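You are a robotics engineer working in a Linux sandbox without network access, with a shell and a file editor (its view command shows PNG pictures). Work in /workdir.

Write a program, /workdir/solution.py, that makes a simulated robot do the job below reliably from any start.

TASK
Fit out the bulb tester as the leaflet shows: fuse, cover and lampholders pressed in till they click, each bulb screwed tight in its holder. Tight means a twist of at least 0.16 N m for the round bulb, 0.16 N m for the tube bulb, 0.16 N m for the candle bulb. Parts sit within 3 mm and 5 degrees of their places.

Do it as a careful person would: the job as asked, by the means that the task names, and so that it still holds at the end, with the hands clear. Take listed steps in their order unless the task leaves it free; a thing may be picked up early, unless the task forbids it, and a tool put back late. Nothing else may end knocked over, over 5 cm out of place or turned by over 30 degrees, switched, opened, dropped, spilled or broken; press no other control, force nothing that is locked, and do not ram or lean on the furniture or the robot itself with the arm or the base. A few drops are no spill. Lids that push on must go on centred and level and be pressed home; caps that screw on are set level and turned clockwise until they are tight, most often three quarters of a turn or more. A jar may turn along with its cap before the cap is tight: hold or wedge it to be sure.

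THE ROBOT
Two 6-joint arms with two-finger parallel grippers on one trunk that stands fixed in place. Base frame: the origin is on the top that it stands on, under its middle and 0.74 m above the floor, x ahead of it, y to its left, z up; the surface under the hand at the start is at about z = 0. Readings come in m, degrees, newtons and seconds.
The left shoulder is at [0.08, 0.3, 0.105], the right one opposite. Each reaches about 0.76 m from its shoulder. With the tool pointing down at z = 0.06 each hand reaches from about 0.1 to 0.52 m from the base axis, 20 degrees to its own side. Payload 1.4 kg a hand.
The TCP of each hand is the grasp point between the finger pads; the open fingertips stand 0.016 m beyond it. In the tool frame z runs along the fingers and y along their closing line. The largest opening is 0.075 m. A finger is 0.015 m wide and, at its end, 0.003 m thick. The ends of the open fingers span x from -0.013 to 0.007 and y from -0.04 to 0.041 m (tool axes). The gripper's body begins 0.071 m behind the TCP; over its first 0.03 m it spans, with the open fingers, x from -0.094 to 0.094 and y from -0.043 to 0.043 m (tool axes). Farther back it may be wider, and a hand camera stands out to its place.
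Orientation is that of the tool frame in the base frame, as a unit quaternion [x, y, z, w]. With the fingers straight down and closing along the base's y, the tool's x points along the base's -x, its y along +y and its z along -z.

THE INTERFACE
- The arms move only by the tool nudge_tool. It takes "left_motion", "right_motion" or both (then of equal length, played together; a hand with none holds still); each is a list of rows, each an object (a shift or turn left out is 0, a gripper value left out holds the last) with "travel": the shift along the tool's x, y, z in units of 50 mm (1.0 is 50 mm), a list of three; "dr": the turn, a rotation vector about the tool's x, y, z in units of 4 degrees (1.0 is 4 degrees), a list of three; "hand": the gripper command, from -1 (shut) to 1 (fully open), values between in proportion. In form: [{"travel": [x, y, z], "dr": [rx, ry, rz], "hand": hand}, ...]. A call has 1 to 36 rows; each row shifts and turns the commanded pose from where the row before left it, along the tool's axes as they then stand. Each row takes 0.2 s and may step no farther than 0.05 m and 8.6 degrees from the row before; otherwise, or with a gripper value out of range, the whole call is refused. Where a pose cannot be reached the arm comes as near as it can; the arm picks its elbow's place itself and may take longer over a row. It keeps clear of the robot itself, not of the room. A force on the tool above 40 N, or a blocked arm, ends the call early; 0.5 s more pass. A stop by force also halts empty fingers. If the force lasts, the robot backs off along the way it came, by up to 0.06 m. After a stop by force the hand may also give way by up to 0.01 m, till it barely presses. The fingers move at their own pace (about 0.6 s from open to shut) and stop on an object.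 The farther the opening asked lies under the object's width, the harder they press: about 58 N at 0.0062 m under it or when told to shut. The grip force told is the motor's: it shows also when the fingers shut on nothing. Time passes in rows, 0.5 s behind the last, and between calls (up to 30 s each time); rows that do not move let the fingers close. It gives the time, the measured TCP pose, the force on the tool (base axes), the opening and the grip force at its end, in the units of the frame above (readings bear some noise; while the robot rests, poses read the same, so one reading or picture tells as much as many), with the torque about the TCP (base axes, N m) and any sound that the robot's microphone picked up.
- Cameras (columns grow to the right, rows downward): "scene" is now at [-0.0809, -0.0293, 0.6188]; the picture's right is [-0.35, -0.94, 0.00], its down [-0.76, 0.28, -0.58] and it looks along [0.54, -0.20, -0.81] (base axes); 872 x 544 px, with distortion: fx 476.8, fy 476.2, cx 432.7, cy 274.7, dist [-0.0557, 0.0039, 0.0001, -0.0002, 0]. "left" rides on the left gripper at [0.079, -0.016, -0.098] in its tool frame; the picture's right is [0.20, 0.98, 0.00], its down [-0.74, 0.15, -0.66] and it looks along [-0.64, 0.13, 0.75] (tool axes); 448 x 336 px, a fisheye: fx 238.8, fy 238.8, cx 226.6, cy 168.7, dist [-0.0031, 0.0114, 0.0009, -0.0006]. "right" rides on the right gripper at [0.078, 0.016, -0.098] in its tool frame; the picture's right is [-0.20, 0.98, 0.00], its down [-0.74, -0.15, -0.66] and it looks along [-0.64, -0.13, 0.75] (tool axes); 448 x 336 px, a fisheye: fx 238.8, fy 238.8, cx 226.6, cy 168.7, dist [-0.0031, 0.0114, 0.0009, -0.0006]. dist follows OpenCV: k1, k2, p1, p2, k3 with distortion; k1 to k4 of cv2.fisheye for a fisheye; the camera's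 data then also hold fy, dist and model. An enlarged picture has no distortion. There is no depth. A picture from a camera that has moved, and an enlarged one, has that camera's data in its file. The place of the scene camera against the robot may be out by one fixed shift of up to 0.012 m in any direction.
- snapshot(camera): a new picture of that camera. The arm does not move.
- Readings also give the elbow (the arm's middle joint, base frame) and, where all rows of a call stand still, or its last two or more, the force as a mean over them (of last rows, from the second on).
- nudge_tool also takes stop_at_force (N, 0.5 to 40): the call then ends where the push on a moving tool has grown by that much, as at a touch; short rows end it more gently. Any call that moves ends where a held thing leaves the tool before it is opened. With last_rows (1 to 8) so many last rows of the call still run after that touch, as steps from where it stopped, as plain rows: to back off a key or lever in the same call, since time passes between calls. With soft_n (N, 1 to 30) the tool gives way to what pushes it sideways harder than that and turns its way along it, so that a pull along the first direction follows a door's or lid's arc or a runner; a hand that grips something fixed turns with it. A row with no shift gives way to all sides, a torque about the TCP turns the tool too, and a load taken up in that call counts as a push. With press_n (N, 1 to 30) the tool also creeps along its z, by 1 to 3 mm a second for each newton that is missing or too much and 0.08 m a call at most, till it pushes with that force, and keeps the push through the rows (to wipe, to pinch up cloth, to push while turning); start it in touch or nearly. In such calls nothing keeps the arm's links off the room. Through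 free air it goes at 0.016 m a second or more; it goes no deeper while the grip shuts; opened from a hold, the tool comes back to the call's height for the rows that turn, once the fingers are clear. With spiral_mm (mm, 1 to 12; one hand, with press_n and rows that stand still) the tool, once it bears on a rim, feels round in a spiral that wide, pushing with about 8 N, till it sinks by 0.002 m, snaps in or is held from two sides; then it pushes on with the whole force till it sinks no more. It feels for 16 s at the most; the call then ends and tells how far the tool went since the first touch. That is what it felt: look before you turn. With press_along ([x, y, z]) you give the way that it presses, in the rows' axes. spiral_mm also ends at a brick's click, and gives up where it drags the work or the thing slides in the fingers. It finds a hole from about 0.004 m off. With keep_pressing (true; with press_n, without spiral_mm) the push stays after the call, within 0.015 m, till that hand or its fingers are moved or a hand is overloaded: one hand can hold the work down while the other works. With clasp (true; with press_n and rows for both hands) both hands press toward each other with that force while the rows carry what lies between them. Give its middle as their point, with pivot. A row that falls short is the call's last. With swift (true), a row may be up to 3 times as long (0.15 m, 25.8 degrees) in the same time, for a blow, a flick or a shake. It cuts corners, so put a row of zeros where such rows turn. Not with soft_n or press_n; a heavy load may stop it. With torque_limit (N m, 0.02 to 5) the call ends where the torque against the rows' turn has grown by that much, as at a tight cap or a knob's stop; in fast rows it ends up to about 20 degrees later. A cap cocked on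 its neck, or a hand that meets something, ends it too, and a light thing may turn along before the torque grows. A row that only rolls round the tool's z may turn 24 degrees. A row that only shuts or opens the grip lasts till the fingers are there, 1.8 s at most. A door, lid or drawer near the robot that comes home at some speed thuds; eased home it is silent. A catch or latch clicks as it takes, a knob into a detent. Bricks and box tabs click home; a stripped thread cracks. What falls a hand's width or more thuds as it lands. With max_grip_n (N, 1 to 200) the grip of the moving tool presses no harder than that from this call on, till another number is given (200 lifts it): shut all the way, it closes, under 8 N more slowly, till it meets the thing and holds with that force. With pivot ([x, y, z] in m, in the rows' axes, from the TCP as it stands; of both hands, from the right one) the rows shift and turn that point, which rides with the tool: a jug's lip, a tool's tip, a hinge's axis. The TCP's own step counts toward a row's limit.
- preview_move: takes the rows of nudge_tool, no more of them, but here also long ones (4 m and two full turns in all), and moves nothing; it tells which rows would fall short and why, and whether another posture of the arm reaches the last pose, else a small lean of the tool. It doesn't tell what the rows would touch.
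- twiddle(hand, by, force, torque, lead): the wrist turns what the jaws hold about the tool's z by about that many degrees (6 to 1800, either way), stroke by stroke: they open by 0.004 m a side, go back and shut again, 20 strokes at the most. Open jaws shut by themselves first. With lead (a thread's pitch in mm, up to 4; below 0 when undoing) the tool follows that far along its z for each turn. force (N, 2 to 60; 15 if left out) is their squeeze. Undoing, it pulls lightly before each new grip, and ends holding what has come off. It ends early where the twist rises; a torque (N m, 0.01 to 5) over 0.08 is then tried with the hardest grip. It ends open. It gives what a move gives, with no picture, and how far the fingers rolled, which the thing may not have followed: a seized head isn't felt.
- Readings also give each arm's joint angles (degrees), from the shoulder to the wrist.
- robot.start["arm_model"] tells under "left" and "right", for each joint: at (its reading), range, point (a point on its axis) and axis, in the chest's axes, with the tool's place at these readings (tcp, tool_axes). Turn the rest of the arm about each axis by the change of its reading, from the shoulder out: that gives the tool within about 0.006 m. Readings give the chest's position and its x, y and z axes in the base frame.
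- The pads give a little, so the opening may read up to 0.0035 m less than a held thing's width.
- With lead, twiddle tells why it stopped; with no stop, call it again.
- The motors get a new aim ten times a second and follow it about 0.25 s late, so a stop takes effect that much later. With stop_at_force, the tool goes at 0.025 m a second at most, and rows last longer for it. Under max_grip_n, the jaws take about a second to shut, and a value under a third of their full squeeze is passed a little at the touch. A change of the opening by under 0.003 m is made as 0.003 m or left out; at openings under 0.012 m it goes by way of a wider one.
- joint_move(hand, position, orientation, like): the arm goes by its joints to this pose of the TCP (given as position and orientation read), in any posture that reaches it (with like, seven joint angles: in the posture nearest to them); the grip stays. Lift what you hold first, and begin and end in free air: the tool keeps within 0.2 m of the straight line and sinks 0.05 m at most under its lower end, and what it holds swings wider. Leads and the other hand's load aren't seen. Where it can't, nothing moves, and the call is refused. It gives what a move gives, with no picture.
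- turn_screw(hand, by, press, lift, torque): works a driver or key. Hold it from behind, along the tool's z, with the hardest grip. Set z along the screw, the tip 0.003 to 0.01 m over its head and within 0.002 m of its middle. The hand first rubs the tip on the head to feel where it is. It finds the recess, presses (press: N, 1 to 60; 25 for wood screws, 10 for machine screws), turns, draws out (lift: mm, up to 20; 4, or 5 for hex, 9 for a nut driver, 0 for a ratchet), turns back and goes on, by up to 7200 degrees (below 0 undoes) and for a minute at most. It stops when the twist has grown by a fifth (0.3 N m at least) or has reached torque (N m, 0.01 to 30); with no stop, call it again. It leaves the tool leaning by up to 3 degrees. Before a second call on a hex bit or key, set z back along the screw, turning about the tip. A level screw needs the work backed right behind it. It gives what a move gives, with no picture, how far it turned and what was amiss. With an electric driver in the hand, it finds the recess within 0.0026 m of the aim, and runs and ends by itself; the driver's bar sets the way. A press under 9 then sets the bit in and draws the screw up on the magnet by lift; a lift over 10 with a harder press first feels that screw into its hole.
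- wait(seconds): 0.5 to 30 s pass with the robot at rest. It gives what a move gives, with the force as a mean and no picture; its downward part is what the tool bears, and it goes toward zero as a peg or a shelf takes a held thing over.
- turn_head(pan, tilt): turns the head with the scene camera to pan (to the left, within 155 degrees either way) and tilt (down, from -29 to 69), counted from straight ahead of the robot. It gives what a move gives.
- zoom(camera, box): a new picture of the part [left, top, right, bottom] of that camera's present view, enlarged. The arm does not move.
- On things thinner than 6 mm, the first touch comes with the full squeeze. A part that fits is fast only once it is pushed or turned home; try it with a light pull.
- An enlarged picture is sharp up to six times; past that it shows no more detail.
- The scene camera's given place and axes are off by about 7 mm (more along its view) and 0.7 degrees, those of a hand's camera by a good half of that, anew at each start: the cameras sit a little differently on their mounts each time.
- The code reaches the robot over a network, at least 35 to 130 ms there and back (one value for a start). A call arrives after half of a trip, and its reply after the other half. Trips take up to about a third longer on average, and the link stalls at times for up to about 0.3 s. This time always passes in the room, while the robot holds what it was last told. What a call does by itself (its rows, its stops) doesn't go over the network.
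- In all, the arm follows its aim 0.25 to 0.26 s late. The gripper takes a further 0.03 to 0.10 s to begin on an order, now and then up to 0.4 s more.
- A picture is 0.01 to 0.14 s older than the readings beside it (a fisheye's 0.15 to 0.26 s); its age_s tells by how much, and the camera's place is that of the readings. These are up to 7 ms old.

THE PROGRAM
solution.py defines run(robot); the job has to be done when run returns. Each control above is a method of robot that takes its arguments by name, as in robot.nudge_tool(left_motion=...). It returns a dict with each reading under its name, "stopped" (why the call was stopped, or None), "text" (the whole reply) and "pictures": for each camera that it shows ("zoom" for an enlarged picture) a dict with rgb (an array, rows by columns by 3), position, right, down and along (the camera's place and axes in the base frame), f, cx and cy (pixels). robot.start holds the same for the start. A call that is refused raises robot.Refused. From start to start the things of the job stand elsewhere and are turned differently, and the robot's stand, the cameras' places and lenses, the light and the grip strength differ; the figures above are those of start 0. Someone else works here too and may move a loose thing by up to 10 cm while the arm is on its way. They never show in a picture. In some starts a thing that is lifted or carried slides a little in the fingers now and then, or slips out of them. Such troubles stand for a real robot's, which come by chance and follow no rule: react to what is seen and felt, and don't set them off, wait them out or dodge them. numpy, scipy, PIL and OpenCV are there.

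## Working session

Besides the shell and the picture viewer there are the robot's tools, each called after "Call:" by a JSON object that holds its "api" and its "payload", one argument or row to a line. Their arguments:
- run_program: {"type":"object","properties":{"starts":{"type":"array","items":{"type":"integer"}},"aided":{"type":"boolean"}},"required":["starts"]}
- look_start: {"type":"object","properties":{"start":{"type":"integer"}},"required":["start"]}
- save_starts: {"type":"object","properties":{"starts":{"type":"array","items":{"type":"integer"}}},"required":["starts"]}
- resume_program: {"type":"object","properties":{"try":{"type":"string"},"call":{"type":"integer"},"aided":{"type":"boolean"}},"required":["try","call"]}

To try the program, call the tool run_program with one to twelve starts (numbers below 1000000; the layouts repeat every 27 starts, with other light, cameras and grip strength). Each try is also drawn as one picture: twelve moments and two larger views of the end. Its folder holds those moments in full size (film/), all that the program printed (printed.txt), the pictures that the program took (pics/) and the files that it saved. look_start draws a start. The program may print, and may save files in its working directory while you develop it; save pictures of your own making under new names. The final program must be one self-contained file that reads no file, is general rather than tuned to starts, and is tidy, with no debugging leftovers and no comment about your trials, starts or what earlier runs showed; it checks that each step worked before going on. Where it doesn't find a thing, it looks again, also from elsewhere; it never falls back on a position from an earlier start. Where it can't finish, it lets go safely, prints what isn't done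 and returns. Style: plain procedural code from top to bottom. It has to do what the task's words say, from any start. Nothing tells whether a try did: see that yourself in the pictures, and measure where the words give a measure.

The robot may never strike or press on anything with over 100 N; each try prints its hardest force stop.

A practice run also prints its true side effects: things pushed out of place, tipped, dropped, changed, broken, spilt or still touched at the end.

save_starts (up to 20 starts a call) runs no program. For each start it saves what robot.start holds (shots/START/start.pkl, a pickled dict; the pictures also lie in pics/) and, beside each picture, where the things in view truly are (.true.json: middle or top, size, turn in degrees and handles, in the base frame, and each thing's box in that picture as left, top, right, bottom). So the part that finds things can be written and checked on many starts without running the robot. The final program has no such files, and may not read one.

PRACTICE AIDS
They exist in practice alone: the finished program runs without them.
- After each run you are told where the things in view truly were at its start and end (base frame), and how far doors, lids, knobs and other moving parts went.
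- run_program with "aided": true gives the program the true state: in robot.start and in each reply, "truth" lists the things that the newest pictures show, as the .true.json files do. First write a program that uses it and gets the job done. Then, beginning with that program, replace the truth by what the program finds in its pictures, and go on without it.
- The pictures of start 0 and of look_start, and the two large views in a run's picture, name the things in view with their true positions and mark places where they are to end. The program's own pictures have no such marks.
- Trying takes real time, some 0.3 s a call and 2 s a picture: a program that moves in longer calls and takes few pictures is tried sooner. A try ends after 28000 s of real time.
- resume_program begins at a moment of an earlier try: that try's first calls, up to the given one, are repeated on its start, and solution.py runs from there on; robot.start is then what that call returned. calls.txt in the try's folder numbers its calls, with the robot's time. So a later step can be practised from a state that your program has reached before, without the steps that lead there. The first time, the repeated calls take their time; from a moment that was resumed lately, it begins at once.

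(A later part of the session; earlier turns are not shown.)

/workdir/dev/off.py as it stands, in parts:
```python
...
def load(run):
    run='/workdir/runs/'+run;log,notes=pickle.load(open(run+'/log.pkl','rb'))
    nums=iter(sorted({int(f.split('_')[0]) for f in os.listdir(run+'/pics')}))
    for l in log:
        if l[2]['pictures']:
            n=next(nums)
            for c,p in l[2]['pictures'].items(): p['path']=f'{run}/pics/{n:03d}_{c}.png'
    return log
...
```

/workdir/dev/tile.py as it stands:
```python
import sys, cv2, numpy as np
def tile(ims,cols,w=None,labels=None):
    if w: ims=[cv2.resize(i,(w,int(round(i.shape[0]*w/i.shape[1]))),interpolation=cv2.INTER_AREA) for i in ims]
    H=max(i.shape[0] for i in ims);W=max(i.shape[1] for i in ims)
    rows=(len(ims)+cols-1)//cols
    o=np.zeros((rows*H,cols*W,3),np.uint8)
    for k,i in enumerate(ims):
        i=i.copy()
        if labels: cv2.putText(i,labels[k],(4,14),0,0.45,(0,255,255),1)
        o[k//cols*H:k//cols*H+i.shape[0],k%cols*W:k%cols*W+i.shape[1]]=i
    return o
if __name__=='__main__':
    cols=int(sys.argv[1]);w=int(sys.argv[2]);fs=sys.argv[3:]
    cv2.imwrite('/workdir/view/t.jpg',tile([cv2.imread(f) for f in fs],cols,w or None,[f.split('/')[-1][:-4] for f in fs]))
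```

View /workdir/runs/060_start198/film.png

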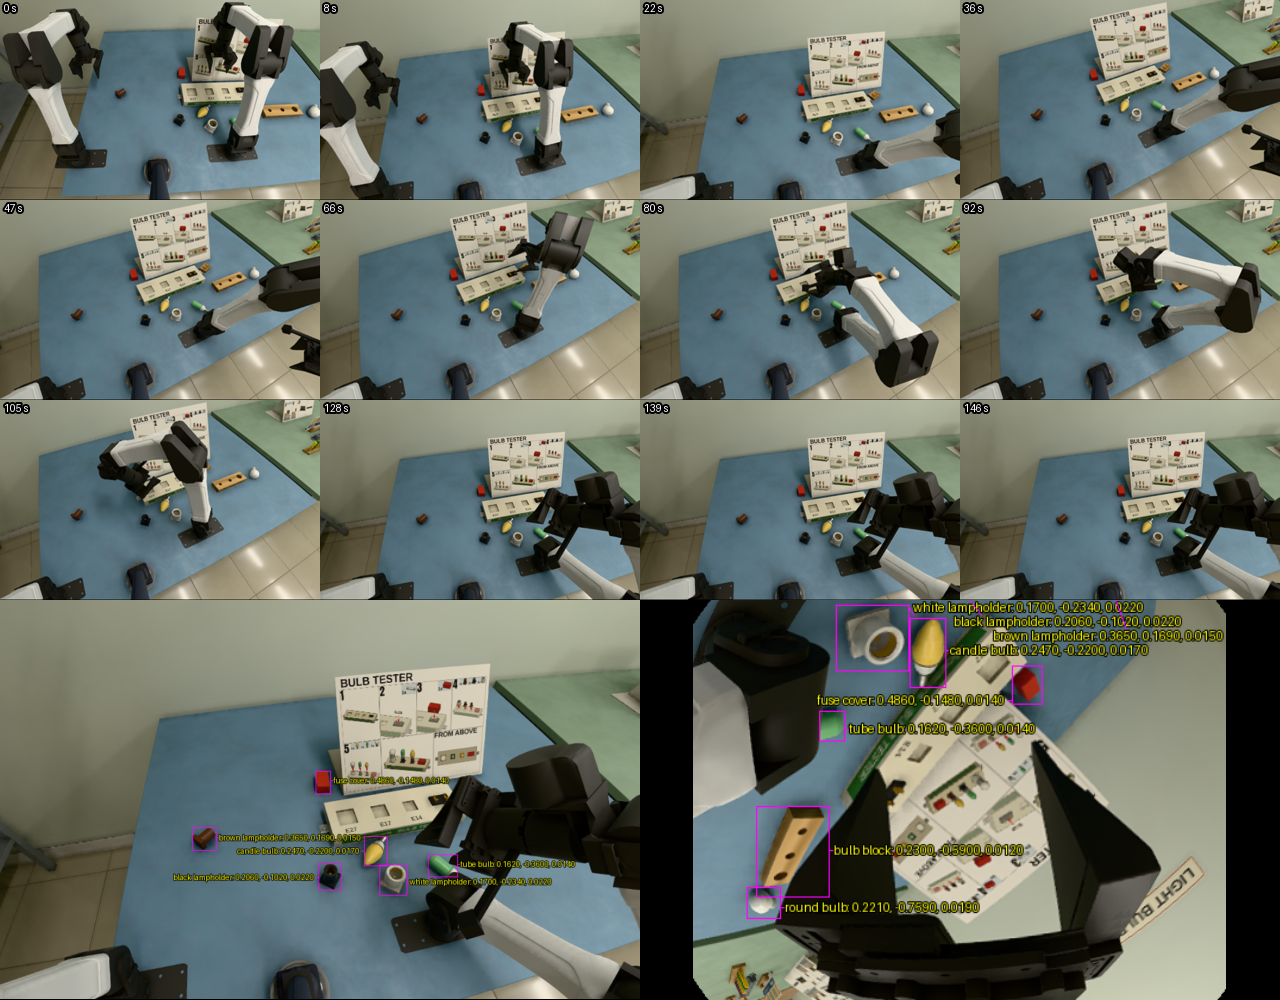

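```bash
cd /workdir/dev && cmp final.py ../solution.py && echo same; wc -l ../src/*.py; cat ../src/c_arm.py
```

```text
same
  301 ../src/a_geometry.py
  266 ../src/b_vision.py
  134 ../src/c_arm.py
  253 ../src/d_motion.py
  370 ../src/e_looking.py
  204 ../src/f_grips.py
  378 ../src/g_handling.py
  101 ../src/h_main.py
 2007 total
# ---------------------------------------------------------------- the arms' geometry

FEET = {"right": shift([0.06, -0.3, 0.105]), "left": shift([0.06, 0.3, 0.105])}
LINKS = mm([[0, 0, 0], [20, 0, 0], [0, 0, 263.8], [-59.8, 0, 245.15], [0, 0, 73.7], [0, 0, 0], [44, 0, 166.15]])
AXES = (Z, Y, Y, Y, X, Z)
STIFFNESS = np.array([80, 80, 80, 10, 10, 10])
LOWEST, HIGHEST = rad([-147, -87, 22, -87, -87, -116]), rad([147, 117, 174, 87, 87, 116])
ELBOW, STRETCHED, WELL_BENT = 2, rad(18), rad(52)
OFFSETS, SAGS, FOOT, MOUNT, LENS = (slice(i, i + 6) for i in range(0, 30, 6))
LIKELY_ERRORS = np.r_[rad([0.5, 1, 1, 4, 4, 4]), rad([0.1, 0.15, 0.15, 0.8, 0.8, 0.8]), spread(12, 3, 1, 1.5),
                      spread(5, 5, 1, 1), 0.01, 0.006, 0.006]
ARM_BALLS = {
    1: mm([[0, 0, 0, 52], [0, 0, 50, 42], [0, 0, 90, 38], [0, 0, 130, 38], [0, 0, 175, 48], [0, 0, 220, 56],
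           [0, 0, 264, 56]]),
    2: mm([[-35, 0, 25, 48]] + [[-60, 0, z, 38] for z in (60, 100, 140, 180, 215)]),
    3: mm([[0, 0, 0, 46], [-35, 0, 35, 36], [-48, 0, 74, 36], [-75, 0, 74, 36], [0, 0, 60, 40]]),
}
HAND_BALLS = mm([[-44, 0, z, 34] for z in (-160, -135, -110)] + [[-80, 0, -98, 22], [87, 17, -107, 20]]
                + [[x, 10, -112, 10] for x in (0, 20, 40, 60)]
                + [[x, y, -72, 15] for x in (-83, -57, -31, -5) for y in (-34, -11, 11, 34)])
FINGER_BALLS = mm([[3.5, 1.5, 14, 2], [-5.5, 1.5, 14, 2], [3, 2.5, 7, 3], [-10, 2.5, 7, 3], [3, 3, -1, 3.5],
                   [-7, 3, -1, 3.5], [-17, 3, -1, 3.5], [2, 4, -10, 4.5], [-11, 4, -10, 4.5], [-24, 4, -10, 4.5],
                   [0, 7, -21, 6.5], [-15, 7, -21, 6.5], [-30, 7, -21, 6.5], [-2, 10, -34, 9], [-22, 10, -34, 9],
                   [-42, 10, -35, 9]] + [[x, 14, -54, 12] for x in (-4, -29, -54, -80)])
FINGER_SECTIONS = mm([[[x, y, z] for x in (back, 6) for y in (0, thickness)]
                      for z, back, thickness in ((16, -7, 3), (-12, -30, 7.5), (-28, -43, 14), (-50, -88, 24))])


def link_frames(q, foot):
    """The frames of the six links and of the tool, for one posture or many."""
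    frames = [foot]
    for i, axis in enumerate(AXES):
        frames.append(frames[-1] @ shift(LINKS[i]) @ spin(axis, q[..., i]))
    return frames[1:] + [frames[-1] @ shift(LINKS[6])]


def tool_pose(q, foot):
    return link_frames(q, foot)[-1]


def posture_for(T, foot):
    """Joint angles that give a tool pose. Where that is out of reach, the elbow is past its range."""
    T = inv(foot) @ T @ shift(-LINKS[6])
    swing = np.arctan2(T[..., Y, 3], T[..., X, 3])
    T = spin(Z, -swing) @ T
    pitch = np.arctan2(T[..., X, Z], T[..., Z, Z]) % (2 * np.pi)
    out = T[..., X, 3] - LINKS[1, X] - LINKS[4, Z] * np.sin(pitch)
    up = T[..., Z, 3] - LINKS[4, Z] * np.cos(pitch)
    upper, fore = norm(LINKS[2]), norm(LINKS[3])
    cosine = np.clip((out ** 2 + up ** 2 - upper ** 2 - fore ** 2) / (2 * upper * fore), -1, 1)
    bend = np.arccos(cosine)
    shoulder = np.arctan2(out, up) - np.arctan2(fore * np.sin(bend), upper + fore * cosine)
    elbow = bend + np.arctan2(-LINKS[3, X], LINKS[3, Z])
    return np.stack([swing, shoulder, elbow, pitch - shoulder - elbow, -np.arcsin(np.clip(T[..., Y, Z], -1, 1)),
                     np.arctan2(T[..., Y, X], T[..., Y, Y])], -1)


def joint_loads(q):
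    """Roughly the torque that the arm's own weight puts on each joint."""
    frames = link_frames(q, np.eye(4))
    centres = [carry(frames[i], mm([p]))[..., 0, :] for i, p in
               ((1, [0, 0, 132]), (2, [-30, 0, 122]), (3, [0, 0, 37]), (4, [0, 0, 20]), (5, [10, 0, 90]))]
    weights = 9.8 * np.array([1.4, 1.0, 0.45, 0.35, 0.6])
    loads = []
    for i, axis in enumerate(AXES):
        moment = sum(np.cross(centres[k] - frames[i][..., :3, 3], -UP * weights[k]) for k in range(max(i - 1, 0), 5))
        loads.append((moment * frames[i][..., :3, axis]).sum(-1))
    return np.stack(loads, -1)


def hand_balls(opening):
    finger = FINGER_BALLS + [0, opening / 2, 0, 0]
    return np.vstack([HAND_BALLS, finger, finger * [1, -1, 1, 1]])


def arm_balls(q, foot, opening):
    """Middles and radii of balls that cover the arm, from the shoulder to the fingers."""
    frames = link_frames(q, foot)
    groups = {**ARM_BALLS, 6: hand_balls(opening)}
    return (np.concatenate([carry(frames[i], balls[:, :3]) for i, balls in groups.items()], -2),
            np.concatenate([balls[:, 3] for balls in groups.values()]))


def ball_mask(picture, middles, radii):
    """The pixels that the balls cover."""
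    mask = np.zeros(picture["rgb"].shape[:2], np.uint8)
    a = np.linspace(0, 2 * np.pi, 16, endpoint=False)[:, None]
    for middle, radius in zip(carry(inv(picture["pose"]), middles), radii):
        if middle[Z] > 2 * radius:
            u = unit(np.cross(middle, [0, 1, 0]))
            rim = middle + radius * (u * np.cos(a) + unit(np.cross(middle, u)) * np.sin(a))
            cv2.fillConvexPoly(mask, project(picture, rim).astype(np.int32), 1)
    return mask


def finger_mask(picture, tool, opening):
    mask = np.zeros(picture["rgb"].shape[:2], np.uint8)
    for side in (1, -1):
        uv = pixels(picture, carry(tool, (FINGER_SECTIONS + [0, opening / 2, 0]) * [1, side, 1]))
        for pair in zip(uv, uv[1:]):
            cv2.fillConvexPoly(mask, cv2.convexHull(np.vstack(pair).round().astype(np.int32)), 1)
    return cv2.dilate(mask, np.ones((5, 5)))


def read_pose(reply, side):
    T = shift(reply[side + "_position"])
    T[:3, :3] = Rotation.from_quat(reply[side + "_orientation"]).as_matrix()
    return T


def true_posture(errors, q):
    """The joint angles that the links really have when the motors read q: each has an offset and sags."""
    return q + errors[OFFSETS] + errors[SAGS] * joint_loads(q)


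def motor_posture(errors, q):
    read = q
    for _ in range(3):
        read = read + q - true_posture(errors, read)
    return read


def true_foot(arm, errors):
    return arm.trim @ nudged(FEET[arm.side], errors[FOOT])


def true_mount(arm, errors):
    return nudged(arm.told_mount, errors[MOUNT])


def true_tool(arm, errors, read):
    return tool_pose(true_posture(errors, posture_for(read, FEET[arm.side])), true_foot(arm, errors))
```

```bash
cd /workdir/dev && cat ../src/d_motion.py
```

```text
# ---------------------------------------------------------------- moving

ROOM = 0.05


class Setback(Exception):
    """A step did not go as planned."""


def new_world(robot):
    """All that the program knows: the arms, the cameras and where the things are."""
    start = robot.start
    arms = [SimpleNamespace(side=side, errors=0 * LIKELY_ERRORS, sightings=[], trim=np.eye(4),
                            aim=posture_for(read_pose(start, side), FEET[side]),
                            told_mount=inv(read_pose(start, side)) @ camera_pose(start["pictures"][side]))
            for side in ("right", "left")]
    w = SimpleNamespace(robot=robot, arm=arms[0], idle=arms[1], things={}, fixtures=fixtures(), held=None, grip=None,
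                        done=[], tried=[], heard="", views=dict(start["pictures"]), head_fix=np.eye(4),
                        gains={camera: white_balance(shot["rgb"]) for camera, shot in start["pictures"].items()})
    take_readings(w, start)
    return w


def take_readings(w, reply):
    w.reply = reply
    w.heard += str(reply.get("heard") or "")
    for arm in (w.arm, w.idle):
        arm.read = posture_for(read_pose(reply, arm.side), FEET[arm.side])
        arm.opening = reply[arm.side + "_gripper_width"]
        arm.foot = true_foot(arm, arm.errors)
        arm.q = true_posture(arm.errors, arm.read)
        arm.tool = tool_pose(arm.q, arm.foot)


def set_trim(w, trim):
    """Sets a correction of the arm's pose that holds only near its present posture."""
    w.arm.trim = trim
    take_readings(w, w.reply)


def change_arms(w):
    w.arm, w.idle = w.idle, w.arm


def nudge(w, aims, **options):
    """Gives the joints these aims, one a row."""
    arm = w.arm
    for first in range(0, len(aims), 36):
        ladder = np.vstack([arm.aim, aims[first:first + 36]])
        poses = tool_pose(ladder, FEET[arm.side])
        rows = [{"travel": (step[:3] / 0.05).tolist(), "dr": (step[3:] / rad(4)).tolist()}
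                for step in gap(np.eye(4), inv(poses[:-1]) @ poses[1:]).round(8)]
        take_readings(w, w.robot.nudge_tool(**{arm.side + "_motion": rows}, **options))
        short = re.search(r"out of reach.*?rows? (\d+)", w.reply["text"])
        arm.aim = ladder[int(short[1]) - 1 if short else -1]
        if options or w.reply["stopped"] or "heard" in w.reply["text"] or "reach" in w.reply["text"]: note("  nudge", options, "F", np.array(w.reply["right_force"]), "M", np.array(w.reply["right_wrist_torque"]), "open", w.arm.opening * 1000, w.reply["right_finger_force"], [t for t in w.reply["text"].splitlines() if not t.startswith(("left_", "right_", "time", "chest", "head", "right joints"))])  #D
        if w.reply["stopped"] or short and norm(w.reply[arm.side + "_force"]) < 5:
            arm.aim = arm.read
        if w.reply["stopped"] or short:
            break
    if w.held and (arm.opening < 0.004 or "left the tool" in w.reply["text"]):
        lost, w.held = w.held, None
        raise Setback("the %s slipped out of the fingers" % lost)


def aims_along(arm, postures, speed, rest):
    """Aims that lead through closely spaced true postures, easing in and out, and then rest for some rows."""
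    q = motor_posture(arm.errors, np.vstack([arm.q, postures])) + arm.aim - arm.read
    q[:, ELBOW] = np.maximum(q[:, ELBOW], STRETCHED - rad(4))
    poses = tool_pose(q, FEET[arm.side])
    steps = gap(poses[:-1], poses[1:])
    way = np.r_[0, np.cumsum(np.maximum(norm(steps[:, :3], axis=1), 0.3 * norm(steps[:, 3:], axis=1)))]
    count = int(way[-1] / (0.2 * speed)) + (3 if way[-1] > 0.005 else 1)
    paces = np.minimum(np.minimum(np.arange(count) + 0.5, count - 0.5 - np.arange(count)), 2)
    marks = np.r_[np.cumsum(paces) / paces.sum(), np.ones(rest)] * way[-1]
    return np.stack([np.interp(marks, way, joint) for joint in q.T], 1)


def with_elbow(postures, elbow):
    """The postures with the elbow at this angle and the hand turned as before."""
    return postures + np.outer(elbow - postures[:, ELBOW], [0, -0.5, 1, -0.5, 0, 0])


def line_to(arm, T):
    """The postures on the straight way to a true tool pose. The elbow always stays a little bent."""
    postures = posture_for(nudged(arm.tool, np.linspace(0, gap(arm.tool, T), 20)), arm.foot)
    postures = with_elbow(postures, np.maximum(postures[:, ELBOW], STRETCHED))
    if norm(gap(tool_pose(postures[-1], arm.foot), T)[:3]) > 0.004:
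        raise Setback("out of reach")
    return postures


def travel(w, postures, speed=0.18, rest=2):
    nudge(w, aims_along(w.arm, postures, speed, rest))
    miss = gap(w.arm.tool, tool_pose(postures[-1], w.arm.foot)); note("travel", np.degrees(w.arm.q), "miss", miss[:3] * 1000, np.degrees(miss[3:]))  #D
    if w.reply["stopped"]:
        raise Setback("the arm was stopped: " + w.reply["stopped"])


def slide(w, T, rest=1):
    travel(w, line_to(w.arm, T), 0.08, rest)


def strain_of(arm):
    """How far the tool's aim lies from where the tool is."""
    return gap(*tool_pose(np.array([arm.read, arm.aim]), arm.foot))[:3]


def settle(w, T, within):
    """Brings the soft arm to a pose by correcting what is left of the way, less strictly each time."""
    for allowed in within * np.array([1, 1, 1.15, 1.3, 1.5, 1.8, 2.2, 2.6]):
        miss = gap(w.arm.tool, T)
        if norm(miss[:3] * [1, 1, 0.5]) < allowed and norm(miss[3:]) < 12 * allowed:
            return
        if norm(strain_of(w.arm)) > 0.025:
            break
        slide(w, T, rest=2)
        if "leant on" in w.reply["text"]:
            raise Setback("something is in the arm's way")
    if norm(gap(w.arm.tool, T)[:3]) > 0.003 + within:
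        raise Setback("something is in the hand's way")


def relax(w):
    """Takes all strain off the joints."""
    nudge(w, np.linspace(w.arm.aim, w.arm.read, int(np.abs(w.arm.aim - w.arm.read).sum() / rad(5)) + 3))


def set_jaws(w, opening, **options):
    rows = [{"hand": float(np.clip(opening / 0.0375 - 1, -1, 1))}] + [{"travel": [0, 0, 0]}] * 2
    take_readings(w, w.robot.nudge_tool(**{w.arm.side + "_motion": rows}, **options))
    if w.reply["stopped"]:
        w.arm.aim = w.arm.read
    if options: note("  jaws", w.arm.opening * 1000, w.reply["right_finger_force"], w.reply["stopped"])  #D


def surroundings(w, skip=()):
    """Models and poses of all that is known to stand on the bench."""
    stand = w.arm.foot @ inv(FEET[w.arm.side])
    return ([(model, stand @ T) for model, T in w.fixtures]
            + [(MODELS[name], T) for name, T in w.things.items() if name not in skip])


def room_at(w, P, radii, skip=()):
    """The gap, up to ROOM, between each ball and the nearest thing."""
    room = np.full(P.shape[:-1], ROOM)
    radii = radii + 0 * room
    for model, T in surroundings(w, skip):
        away = P - carry(T, model["middle"])
        near = np.einsum("...i,...i", away, away) < (model["reach"] + radii + ROOM) ** 2
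        if near.any():
            room[near] = np.minimum(room[near], distance(model, carry(inv(T), P[near])) - radii[near]
                                    - model.get("margin", 0))
    others, sizes = arm_balls(w.idle.q, w.idle.foot, w.idle.opening)
    near = ((P > others.min(0) - 0.12) & (P < others.max(0) + 0.12)).all(-1)
    others, sizes = others[sizes > 0.01], sizes[sizes > 0.01] + 0.02
    room[near] = np.minimum(room[near], (cdist(P[near], others) - sizes).min(1) - radii[near])
    return room


def own_room(arm, q, opening):
    """For each posture, how far the arm is from itself and from the rest of the robot."""
    P, radii = arm_balls(q, FEET[arm.side], opening)
    upper, hand = slice(len(ARM_BALLS[1])), slice(-len(hand_balls(0)), -2 * len(FINGER_BALLS))
    folded = norm(P[:, upper, None] - P[:, None, hand], axis=-1) - radii[upper, None] - radii[hand] - 0.006
    return np.minimum(folded.min((1, 2)), (barred_distance(P) - np.maximum(radii, 0.01))[:, 7:].min(1))


def clearance(w, q, opening, load=(), skip=()):
    """For each posture, the least gap around the arm, and that around the fingers and the points they carry.

    The arm has to clear the robot both as its control reads it and, by a margin, as it truly stands. The fingers may
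    brush the bench.
    """
    arm = w.arm
    P, radii = arm_balls(q, arm.foot, opening)
    truly = (barred_distance(carry(FEET[arm.side] @ inv(arm.foot), P)) - radii)[:, 7:-2 * len(FINGER_BALLS)]
    robot_room = np.minimum(truly.min(1) - 0.006, own_room(arm, q - arm.errors[OFFSETS], opening))
    P, radii = P[:, 3:], radii[3:]
    if len(load):
        P, radii = np.hstack([P, carry(tool_pose(q, arm.foot), load)]), np.r_[radii, np.zeros(len(load))]
    room = np.minimum(room_at(w, P, radii, skip), P[..., Z] - radii + 0.002 * (radii < 0.01))
    return np.c_[np.minimum(room[:, radii >= 0.01].min(1), 2 * robot_room), room[:, radii < 0.01].min(1)]


def joint_room(arm, q):
    """How far each posture is from the nearest end of a joint's range."""
    q = q - arm.errors[OFFSETS]
    return np.minimum(q - LOWEST, HIGHEST - q).min(-1)


def room_along(w, ways):
    """The least gap around the arm and what it holds, for an array of postures."""
    load = carry(inv(w.grip), MODELS[w.held]["skin"][:40]) if w.held else ()
    return clearance(w, ways.reshape(-1, 6), w.arm.opening, load).min(1).reshape(ways.shape[:-1])


def within_range(arm, q):
    return np.clip(q, *(arm.errors[OFFSETS] + [LOWEST + rad(3), HIGHEST - rad(3)]))


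def way_out(w, q, wanted):
    """A posture near q to which the room grows fastest."""
    best = q
    if room_along(w, q) < wanted:
        for size in (1, 0.5, 0.25):
            steps = unit(best - q) + size * rng.normal(size=(40, 6)) * [1, 1, 1, 1, 0.5, 0.5]
            lengths = norm(gap(tool_pose(q, w.arm.foot), tool_pose(q + 0.01 * steps, w.arm.foot))[:, :3], axis=1)
            steps /= np.maximum(lengths / 0.01 / 0.05, norm(steps, axis=1) / 0.3)[:, None]
            options = np.vstack([best, within_range(w.arm, q + steps)])
            best = options[np.exp(-room_along(w, np.linspace(q, options, 7)[1:]) / 0.01).sum(0).argmin()]
    return best


def find_path(w, goal):
    """A way in joint space: out into the open, across on a line that is bent till it is well clear, and in again."""
    arm, wanted = w.arm, ROOM * (0.7 if w.arm.sightings else 1)
    corners = np.linspace(way_out(w, arm.q, wanted), way_out(w, goal, wanted), 5)
    count = 9 + int(15 * np.abs(corners[-1] - corners[0])[:5].max())
    blend = np.array([np.interp(np.linspace(0, 4, count), range(5), row) for row in np.eye(5)]).T
    for size in np.tile(np.geomspace(0.4, 0.08, 3), 8):
        room = room_along(w, blend @ corners)
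        if room.min() >= min(0.7 * wanted, room[0], room[-1]):
            break
        bends = rng.normal(size=(30, 1, 6)) * rng.uniform(size=(30, 1, 6)) * rng.integers(2, size=(30, 3, 1)) * size
        bends[0] = 0
        options = np.tile(corners, (30, 1, 1))
        options[:, 1:4] = within_range(arm, corners[1:4] + bends)
        tight = np.maximum(1 - room_along(w, blend @ options) / wanted, 0) ** 2
        length = norm(np.diff(options, axis=1) * [1, 1, 1, 0.6, 0.6, 0.3], axis=(1, 2))
        corners = options[(length + 5 * tight.mean(1) + 5 * tight.max(1)).argmin()]
    corners = np.vstack([arm.q, corners, goal])
    way = np.vstack([np.linspace(a, b, 25) for a, b in zip(corners, corners[1:])])
    room = room_along(w, way)
    note("path", (room[::12] * 1000).round(), room.min() * 1000)  #D
    if room.min() < min(room[0], room[-1], 0.008) - 0.003:
        raise Setback("no free way")
    return way


def go(w, goal, rest=1):
    """Moves through free air to a posture."""
    arm = w.arm
    if joint_room(arm, goal) < -rad(1):
        raise Setback("out of reach")
    for _ in range(3):
        travel(w, find_path(w, goal), rest=rest)
        if norm(gap(arm.tool, tool_pose(goal, arm.foot)) / spread(20, 20, 4, 4)) < 1:
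            arm.aim = arm.read + (arm.aim - arm.read) * 0.012 / max(norm(strain_of(arm)), 0.012)
            return
    raise Setback("the arm did not arrive")
```

```bash
cd /workdir/dev && cat off.py | head -40; OMP_NUM_THREADS=1 python3 - <<'E'
from off import *
import numpy as np
import sol as S
L=load('060_start198')
print(type(L), len(L))
x=L[70]
print(type(x), x.keys() if hasattr(x,'keys') else [type(a) for a in x])
E
```

```text
import sys,pickle,json,time,os,glob
import sol
from sol import *
from tile import tile
np.set_printoptions(precision=2,suppress=True,linewidth=200)
def load(run):
    run='/workdir/runs/'+run;log,notes=pickle.load(open(run+'/log.pkl','rb'))
    nums=iter(sorted({int(f.split('_')[0]) for f in os.listdir(run+'/pics')}))
    for l in log:
        if l[2]['pictures']:
            n=next(nums)
            for c,p in l[2]['pictures'].items(): p['path']=f'{run}/pics/{n:03d}_{c}.png'
    return log
def pic(l):
    p=dict(list(l[2]['pictures'].values())[0]);p['rgb']=cv2.imread(p['path'])[...,::-1].copy()
    p.update(pose=camera_pose(p),screens=[],masked=np.zeros(p['rgb'].shape[:2],'u1'),gains=white_balance(p['rgb']));return p
def draw(p):
    im=p['rgb'][...,::-1].copy()
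    for u in p.get('drawn',[]):cv2.circle(im,tuple((u*16).astype(int)),10,(0,0,255),-1,16,4)
    return im
def show(ims,c,w):cv2.imwrite('/workdir/view/t.jpg',tile(ims,c,w))
<class 'list'> 93
<class 'tuple'> [<class 'str'>, <class 'dict'>, <class 'dict'>, <class 'float'>]
```

```bash
cd /workdir/dev && cat ../src/e_looking.py
```

```text
# ---------------------------------------------------------------- looking

PARKED = rad([0, -25, 80, 0, 0, 0])
OUT_OF_SIGHT = rad([-140, 20, 90, 60, 0, 0])
SEARCH_ORDER = ["fuse cover", "tube bulb", "bulb block", "candle bulb", "fuse cradle", "brown lampholder",
                "black lampholder", "round bulb", "white lampholder", "cartridge fuse"]
HEAD_VIEWS = [(-25, 56), (-55, 56), (15, 56)]
FURNITURE = ["tester", "leaflet", "bulb block", "fuse cradle"]


def look(w, camera, points=None):
    """A picture from the "scene" or the "hand" camera, enlarged around the points if any are given."""
    arm = w.arm
    source = "scene" if camera == "scene" else arm.side
    mount = true_mount(arm, arm.errors)
    if points is None:
        picture = w.views[source] = w.robot.snapshot(camera=source)["pictures"][source]
    else:
        whole = w.views[source]
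        uv = pixels(dict(whole, pose=w.head_fix @ camera_pose(whole) if camera == "scene" else arm.tool @ mount),
                    points)
        size = np.array(whole["rgb"].shape[1::-1])
        border = np.array([0, 0] if camera == "scene" else [60, 10])
        low, high = np.clip([uv.min(0), uv.max(0)], border, size - border)
        half = np.maximum((high - low) / 2, 38)
        middle = np.clip((low + high) / 2, half, size - half)
        picture = w.robot.zoom(camera=source, box=np.r_[middle - half, middle + half].astype(int).tolist())
        picture = picture["pictures"]["zoom"]
    picture = dict(picture, gains=w.gains[source], screens=surroundings(w))
    if camera == "scene":
        picture.update(pose=w.head_fix @ camera_pose(picture), tool=arm.tool)
        balls = [arm_balls(a.q, a.foot, a.opening) for a in (arm, w.idle)]
        middles, radii = (np.concatenate(part) for part in zip(*balls))
        picture["masked"] = ball_mask(picture, middles[radii > 0.01], radii[radii > 0.01] + 0.008)
    else:
        tool = true_tool(arm, arm.errors, camera_pose(picture) @ inv(arm.told_mount))
        picture.update(pose=tool @ mount, tool=tool, lens=arm.errors[LENS], masked=0)
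    picture["masked"] = picture["masked"] | finger_mask(picture, picture["tool"], arm.opening)
    if w.held:
        picture["screens"].append((MODELS[w.held], picture["tool"] @ inv(w.grip)))
    return picture


def around(name, T, margin):
    """Points that enclose a thing with a margin."""
    P = carry(T, MODELS[name]["skin"][:60])
    return P + margin * unit(P - P.mean(0))


def overview(w, pan, tilt):
    """A picture from the head, whose place is corrected by where the tester appears in it."""
    w.head = pan, tilt
    take_readings(w, w.robot.turn_head(pan=pan, tilt=tilt))
    picture = look(w, "scene")
    guesses = [w.things["tester"]] if "tester" in w.things else [T for _, T in candidates(picture, "tester", keep=8)]
    fit = best_fit(picture, "tester", 2 * guesses, spread(10, 15, 0.7, 3))
    if fit["share"] > 0.6 and fit["count"] > 150:
        close = look(w, "scene", around("tester", fit["pose"], 0.01))
        fit = best_fit(close, "tester", [fit["pose"]], spread(2, 3, 0.7, 0.7))
    note("overview", pan, fit["share"], fit["count"])  #D
    if fit["share"] > 0.72 and fit["count"] > 150:
        T = fit["pose"]
        level = shift(T[:3, 3] * [1, 1, 0]) @ spin(Z, np.arctan2(T[Y, X], T[X, X])) @ MODELS["tester"]["rests"][0]
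        w.head_fix = w.things.setdefault("tester", level) @ inv(T) @ w.head_fix
        picture.update(pose=w.head_fix @ camera_pose(picture), screens=surroundings(w))
    return picture


def find_leaflet(w, picture):
    guesses = [T for match, T in candidates(picture, "leaflet", keep=6) if match > 0.1]
    fit = best_fit(picture, "leaflet", 2 * guesses, spread(15, 6, 1, 5))
    if fit["share"] > 0.7 and fit["count"] > 30:
        w.things["leaflet"] = fit["pose"]


def at_rest(name, T):
    """Whether this is one of the ways in which the thing lies on the bare bench."""
    return any(abs(T[Z, 3] - rest[Z, 3]) < 0.003 and abs(abs(T[Z, Z]) - abs(rest[Z, Z])) < 0.05
               for rest in MODELS[name]["rests"])


def overlaps(w, name, T):
    """Whether the thing in this pose would reach into another."""
    return room_at(w, carry(T, MODELS[name]["spots"]), 0, [name, "leaflet"] + w.done).min() < -0.006


def resting_fit(picture, name, T, doubt):
    middle = MODELS[name]["middle"]
    guesses = [pose for match, pose in candidates(picture, name, carry(T, middle), doubt, keep=2)[:8] if match > 0.2]
    fit = best_fit(picture, name, [T] + guesses, spread(2, 0.4, 0.4, 6))
    turned = nudged(fit["pose"], np.outer(rad([0, -30, -15, 15, 30, 45]), [0, 0, 0, 0, 0, 1]), middle)
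    return best_fit(picture, name, turned, spread(0.7, 0.4, 0.4, 5))


def ranged_fit(w, picture, name, fit):
    """Where a resting thing looks too large or too small to the hand camera, corrects the height of the hand."""
    T = fit["pose"]
    steps = np.outer(mm([-18, -12, -6, 6, 12, 18]), unit(picture["pose"][:3, 3] - carry(T, MODELS[name]["middle"])))
    other = best_fit(picture, name, shift(steps) @ T, spread(2, 2, 0.5, 3))
    lift = T[Z, 3] - other["pose"][Z, 3]
    if other["share"] < max(0.85, fit["share"] + 0.1) or abs(lift) > 0.009:
        return fit
    note("RANGED", name, lift * 1000, fit["share"], other["share"])  #D
    set_trim(w, raised(w.arm.trim, lift))
    picture["pose"] = raised(picture["pose"], lift)
    return dict(other, pose=raised(other["pose"], lift))


def grounded(picture, model, poses, floor):
    """The poses shifted along the line of sight till the thing's lowest point is at the height floor."""
    rays = picture["pose"][:3, 3] - carry(poses, model["middle"][None])[..., 0, :]
    lift = floor - carry(poses, model["skin"])[..., Z].min(-1)
    return shift(rays * (lift / np.maximum(rays[..., Z], 0.4 * norm(rays, axis=-1)))[..., None]) @ poses


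def free_fit(w, picture, name, T):
    """Fits a thing that appears about where T does but leans at any angle, on the bench or on top of furniture."""
    model, fits = MODELS[name], []
    for floor in floors_under(w, picture, model, T):
        poses = shift(carry(T, model["middle"]) + rng.normal(size=(3000, 3)) * model["reach"] / 4)
        poses[:, :3, :3] = Rotation.random(len(poses), rng).as_matrix()
        poses = grounded(picture, model, poses @ shift(-model["middle"]), floor)
        found = colour_search(picture, without_known(picture, model), model, poses, spread(2, 1, 8, 8), 8)
        tipped = nudged(T, rng.normal(size=(10, 6)) * spread(2, 0, 20, 6), model["middle"])
        guesses = grounded(picture, model, np.array([T, *tipped] + [pose for _, pose in found]), floor)
        for turns_tried in (rad(np.arange(-30, 60, 15)), np.zeros(2)):
            pose = best_fit(picture, name, guesses, spread(2, 1, 6, 6))["pose"]
            guesses = grounded(picture, model, pose @ spin(Z, turns_tried), floor)
        fits.append(best_fit(picture, name, guesses, spread(1.5, 0.5, 3, 3)))
    return max(fits, key=lambda fit: fit["share"] + fit["match"] / 2)


def floors_under(w, picture, model, T):
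    """The heights of the tops on which a thing that appears at T may lie."""
    floors = [0]
    for name in ("tester", "bulb block", "fuse cradle"):
        if name in w.things:
            top = w.things[name][Z, 3] + MODELS[name]["boxes"][0][:, Z].sum()
            below = np.r_[carry(grounded(picture, model, T, top), model["middle"])[:2], top]
            if distance(MODELS[name], carry(inv(w.things[name]), below)) < 0.009:
                floors.append(top)
    return floors


def cover_way_round(picture, T, before):
    """The cover's outline doesn't tell its top from its open side; only the open side is darker than its rim."""
    middle, half = MODELS["fuse cover"]["boxes"][0]
    options = [T, T @ shift(middle) @ spin(X, np.pi) @ shift(-middle)]
    corners = np.array([[1, 1, 0], [1, -1, 0], [-1, -1, 0], [-1, 1, 0]])
    outline = np.linspace(corners, np.roll(corners, 1, 0), 12).reshape(-1, 3)
    for this, other in (options, options[::-1]):
        if unit(carry(inv(this), picture["pose"][:3, 3]))[Z] < -0.2:
            rim, inside = (pixels(picture, carry(this, outline * (half - inset))) for inset in (0.0014, 0.007))
            seen = pick_pixels(picture["masked"], rim) + pick_pixels(picture["masked"], inside) == 0
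            darker = pick_pixels(picture["rgb"], inside, 0) < 0.85 * pick_pixels(picture["rgb"], rim, 0)
            note("cover face", darker[seen].mean(), seen.sum())  #D
            if seen.mean() > 0.4:
                return this if darker[seen].mean() > 0.4 else other
    return max(options, key=lambda option: option[:3, Z] @ before[:3, Z])


def inspect(w, camera, name, T, any_pose=True):
    """Takes a close look for a thing near T. Gives its pose, or None if it isn't there."""
    picture = look(w, camera, around(name, T, 0.022))
    fit = best_fit(picture, name, [T] * 3, spread(2, 2, 3, 3))
    if at_rest(name, T):
        fit = resting_fit(picture, name, T, 0.012)
        if camera == "hand" and fit["share"] < 0.85:
            fit = ranged_fit(w, picture, name, fit)
    elif fit["share"] < 0.85:
        fit = max(fit, resting_fit(picture, name, T, 0.012), key=lambda fit: fit["share"])
    if any_pose and fit["share"] < 0.85:
        free = free_fit(w, picture, name, fit["pose"] if fit["share"] > 0.4 else T)
        note("FREE FIT", fit["share"], fit["count"], free["share"], free["count"], carry(free["pose"], MODELS[name]["middle"]) * 1000, free["pose"][2, 2])  #D
        if free["share"] > max(0.8, fit["share"] + 0.08) and free["count"] > max(60, fit["count"]):
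            fit = free
    match = max(fit["match"], colour_match(picture, colour_maps(picture), MODELS[name], fit["pose"][None])[0])
    note("inspect", camera, name, fit["match"], match, fit["share"], fit["count"], fit["crosswise"], overlaps(w, name, fit["pose"]))  #D
    proofs = [(fit["match"] > 0.42, 0.55, 30), (match > 0.6, 0.75, 100), (match > 0.15, 0.82, 50)]
    there = any(coloured and fit["share"] > share and fit["count"] > count for coloured, share, count in proofs)
    if not there or overlaps(w, name, fit["pose"]):
        return None
    return cover_way_round(picture, fit["pose"], T) if name == "fuse cover" else fit["pose"]


def find_in(w, picture, camera, name):
    """Looks closely at the likeliest places of a thing in a picture, and notes it if it is there."""
    picture["screens"] = surroundings(w)
    tried = []
    for match, T in candidates(picture, name, keep=9 // len(MODELS[name]["rests"])):
        middle = carry(T, MODELS[name]["middle"])
        fresh = all(norm(middle - other) > 0.02 for other in tried)
        if match > 0.2 and fresh and len(tried) < 6 and not overlaps(w, name, T):
            tried.append(middle)
            pose = inspect(w, camera, name, T, any_pose=name not in FURNITURE)
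            if pose is not None:
                w.things[name] = pose
                return


def survey(w):
    """Looks round with the head for all that is not yet known."""
    for view in HEAD_VIEWS:
        missing = [name for name in SEARCH_ORDER if name not in w.things]
        if missing:
            picture = overview(w, *view)
            if "tester" not in w.things:
                raise Setback("can't find the tester")
            if view == HEAD_VIEWS[0]:
                find_leaflet(w, picture)
                places = rng.uniform([0, -0.8, 0], [0.7, 0.3, 0], (3000, 3))
                blue = bluish(picture["rgb"], picture["gains"]).astype(np.uint8)
                blue = cv2.erode(blue, np.ones((15, 15)), borderValue=0)
                w.bench = places[pick_pixels(blue, pixels(picture, places)) > 0]
            for name in missing:
                find_in(w, picture, "scene", name)
    if w.head != HEAD_VIEWS[0]:
        overview(w, *HEAD_VIEWS[0])


def check_things(w):
    """Looks for the loose things that the head camera should see but doesn't. Tells whether one has moved."""
    picture, moved = look(w, "scene"), False
    for name in [name for name in SEARCH_ORDER if name in w.things and name not in w.done]:
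        model, T = MODELS[name], w.things[name]
        uv = pixels(picture, around(name, T, 0.01))
        hidden = pick_pixels(np.pad(picture["masked"][1:-1, 1:-1], 1, constant_values=1), uv).mean() > 0.1
        if at_rest(name, T) and not hidden and colour_match(picture, colour_maps(picture), model, T[None])[0] < 0.3:
            pose = inspect(w, "scene", name, T, any_pose=False)
            if pose is None or norm(gap(T, pose, model["middle"])[:3]) > 0.008:
                note("MOVED", name)  #D
                del w.things[name]
                find_in(w, picture, "scene", name)
                moved = True
    return moved


def search_by_hand(w, name):
    """Looks with the hand camera where the head can't: behind the things that stand on the bench, then all over."""
    eye = camera_pose(w.views["scene"])[:3, 3]
    places = rng.uniform([0, -0.8, 0.005], [0.7, 0.3, 0.005], (6000, 3))
    places = places[(room_at(w, places, 0.002) > 0) & (norm(places - w.arm.foot[:3, 3], axis=1) < 0.72)]
    worth = 1.0 + 15 * np.any([screened(model, T, places, eye) for model, T in surroundings(w)], axis=0)
    worth *= np.exp(-norm(places - w.things["tester"][:3, 3], axis=1) / 0.15)
    options = viewpoints(w, places, 0.2, 0.3)[:150]
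    in_view = []
    for camera in tool_pose(options, w.arm.foot) @ w.arm.told_mount:
        x, y, z = carry(inv(camera), places).T
        seen = (np.abs(x) < 0.6 * z) & (np.abs(y + 0.2 * z) < 0.35 * z) & (z < 0.4)
        for model, T in surroundings(w):
            seen[seen] = ~screened(model, T, places[seen], camera[:3, 3])
        in_view.append(seen)
    for _ in range(8):
        if name not in w.things:
            best = (in_view @ worth).argmax()
            worth[in_view[best]] /= 5
            go(w, options[best], rest=4)
            find_in(w, look(w, "hand"), "hand", name)


def first_look(w):
    """Finds the two large things before an arm moves, then parks the left arm."""
    for pan, tilt in ((-12, 50), (20, 50), (-45, 50)):
        find_leaflet(w, overview(w, pan, tilt))
        if "leaflet" in w.things:
            break
    change_arms(w)
    go(w, PARKED)
    change_arms(w)


# ---------------------------------------------------------------- gauging the arm and its camera

def note_sighting(arm, picture, fit, read, looseness):
    """Keeps a fit of the tester (with the tool's pose as read) or of the fingers (without) as a measurement."""
    doubt = inv(fit["firmness"] + np.eye(9))
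    weights = np.linalg.cholesky(inv(doubt / 2 + np.diag(np.r_[looseness, 0, 0, 0] ** 2))).T
    arm.sightings.append(SimpleNamespace(eye=picture["pose"], pose=fit["pose"], read=read, weights=weights,
                                         best=doubt @ fit["pull"] + np.r_[np.zeros(6), picture["lens"]]))


def solve_errors(w):
    """Finds the errors of the joints, the foot and the hand camera that explain all sightings."""
    arm = w.arm
    eye, pose, weights, best = (np.array([getattr(s, key) for s in arm.sightings])
                                for key in ("eye", "pose", "weights", "best"))
    tester = np.array([s.read is not None for s in arm.sightings])
    reads = np.array([s.read for s in arm.sightings if s.read is not None])

    def misses(errors):
        steps = gap(pose, eye @ inv(true_mount(arm, errors)))
        if tester.any():
            seen = inv(true_tool(arm, errors, reads) @ true_mount(arm, errors)) @ w.things["tester"]
            steps[tester] = gap(pose[tester], eye[tester] @ seen, MODELS["tester"]["middle"])
        return np.c_[steps, np.tile(errors[LENS], (len(steps), 1))] - best

    def weighted(x):
        return np.r_[(weights @ misses(x * LIKELY_ERRORS)[..., None]).ravel(), x]

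    arm.errors = least_squares(weighted, arm.errors / LIKELY_ERRORS, loss="soft_l1", f_scale=2).x * LIKELY_ERRORS
    arm.misses = (misses(arm.errors) + best)[:, :6]  #D
    take_readings(w, w.reply)


def gauge_fingers(w):
    """Finds where the hand camera sits from the outline of the fingers."""
    arm, views = w.arm, []
    for opening in (0.048, 0.075):
        set_jaws(w, opening)
        picture = look(w, "hand", carry(arm.tool, np.vstack(jaw_model(arm.opening + 0.02)["lines"]) + [0, 0, 0.01]))
        picture.update(pose=true_mount(arm, arm.errors), masked=0 * picture["masked"], screens=[])
        picture["rgb"] = np.minimum(picture["rgb"], 90)
        views.append((picture, jaw_model(arm.opening)))
    freedom = spread(4, 4, 0.7, 0.7)
    fits = [edge_fit(views, edge_search(views, edge_search(views, np.eye(4), freedom), freedom / 3), 3 * freedom)
            for _ in range(4)]
    fit = max(fits, key=lambda fit: fit["share"])
    for p, m in views: edge_terms(p, m, fit["pose"], 1); shown(p, "fingers %.2f" % fit["share"])  #D
    note("fingers", np.array([f["share"] for f in fits]), gap(np.eye(4), fit["pose"]) * 1000)  #D
    if fit["share"] > 0.7:
        note_sighting(arm, views[0][0], fit, None, spread(0.4, 0.4, 0.4, 0.4))
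        solve_errors(w)


def viewpoints(w, targets, near, far, count=3000):
    """Free postures in which the hand camera looks at one of the targets from between near and far."""
    slant = rng.uniform(0, rad(55), count)
    eyes = (shift(rng.choice(targets, count)) @ spin(Z, rng.uniform(-np.pi, np.pi, count)) @ spin(Y, np.pi - slant)
            @ spin(Z, rng.uniform(-np.pi, np.pi, count)) @ shift(np.outer(rng.uniform(near, far, count), -UP)))
    q = posture_for(eyes @ spin(X, rad(-10)) @ inv(true_mount(w.arm, w.arm.errors)), w.arm.foot)
    q = q[joint_room(w.arm, q) > rad(4)]
    return q[clearance(w, q, 0.075).min(1) > 0.9 * ROOM]


def sight_tester(w):
    """Measures the tester with the hand camera and refines the arm's errors by it."""
    tester, model = w.things["tester"], MODELS["tester"]
    picture = look(w, "hand", around("tester", tester, 0.02))
    guesses = [tester]
    if len(w.arm.sightings) < 6:
        doubt = spread(15, 15, 3, 3)
        poses = nudged(tester, rng.normal(size=(1500, 6)) * doubt * 1.5, model["middle"])
        guesses += [T for _, T in colour_search(picture, colour_maps(picture), model, poses, doubt, 4)]
    T = best_fit(picture, "tester", guesses, spread(4, 4, 1.5, 1.5))["pose"]
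    halves = [model["skin"][side * model["skin"][:, X] > 0] * 1.05 for side in (1, -1)]
    views = [(look(w, "hand", carry(T, half)), model) for half in halves]
    fit = edge_fit(views, edge_search(views, T, spread(1, 1, 0.5, 0.5)), spread(5, 5, 2, 2))
    note("tester", fit["share"], fit["count"], gap(tester, fit["pose"]) * 1000)  #D
    if fit["share"] > 0.65 and fit["count"] > 150:
        note_sighting(w.arm, picture, fit, camera_pose(picture) @ inv(w.arm.told_mount), spread(0.6, 0.6, 0.15, 0.15))
        solve_errors(w)


def gauge_arm(w):
    """Looks at the tester from postures that differ as much as they can."""
    arm = w.arm
    options = viewpoints(w, carry(w.things["tester"], mm([[x, 0, 30] for x in range(-100, 101, 20)])), 0.18, 0.28)
    chosen = [options[norm(options[:, 4:], axis=1).argmin()]]
    for _ in range(11):
        chosen.append(options[cdist(options, chosen, w=[4, 2, 2, 1, 1.5, 0.4]).min(1).argmax()])
    for count in range(len(chosen)):
        go(w, chosen.pop(cdist([arm.q], chosen).argmin() if count else 0), rest=4)
        if sum(s.read is None for s in arm.sightings) < 2:
            gauge_fingers(w)
        sight_tester(w)
    note("errors", np.degrees(arm.errors[:12]), arm.errors[12:] * 1000, "\n", arm.misses * 1000)  #D
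    if len(arm.sightings) < 7:
        raise Setback("the hand camera could not be gauged")
```

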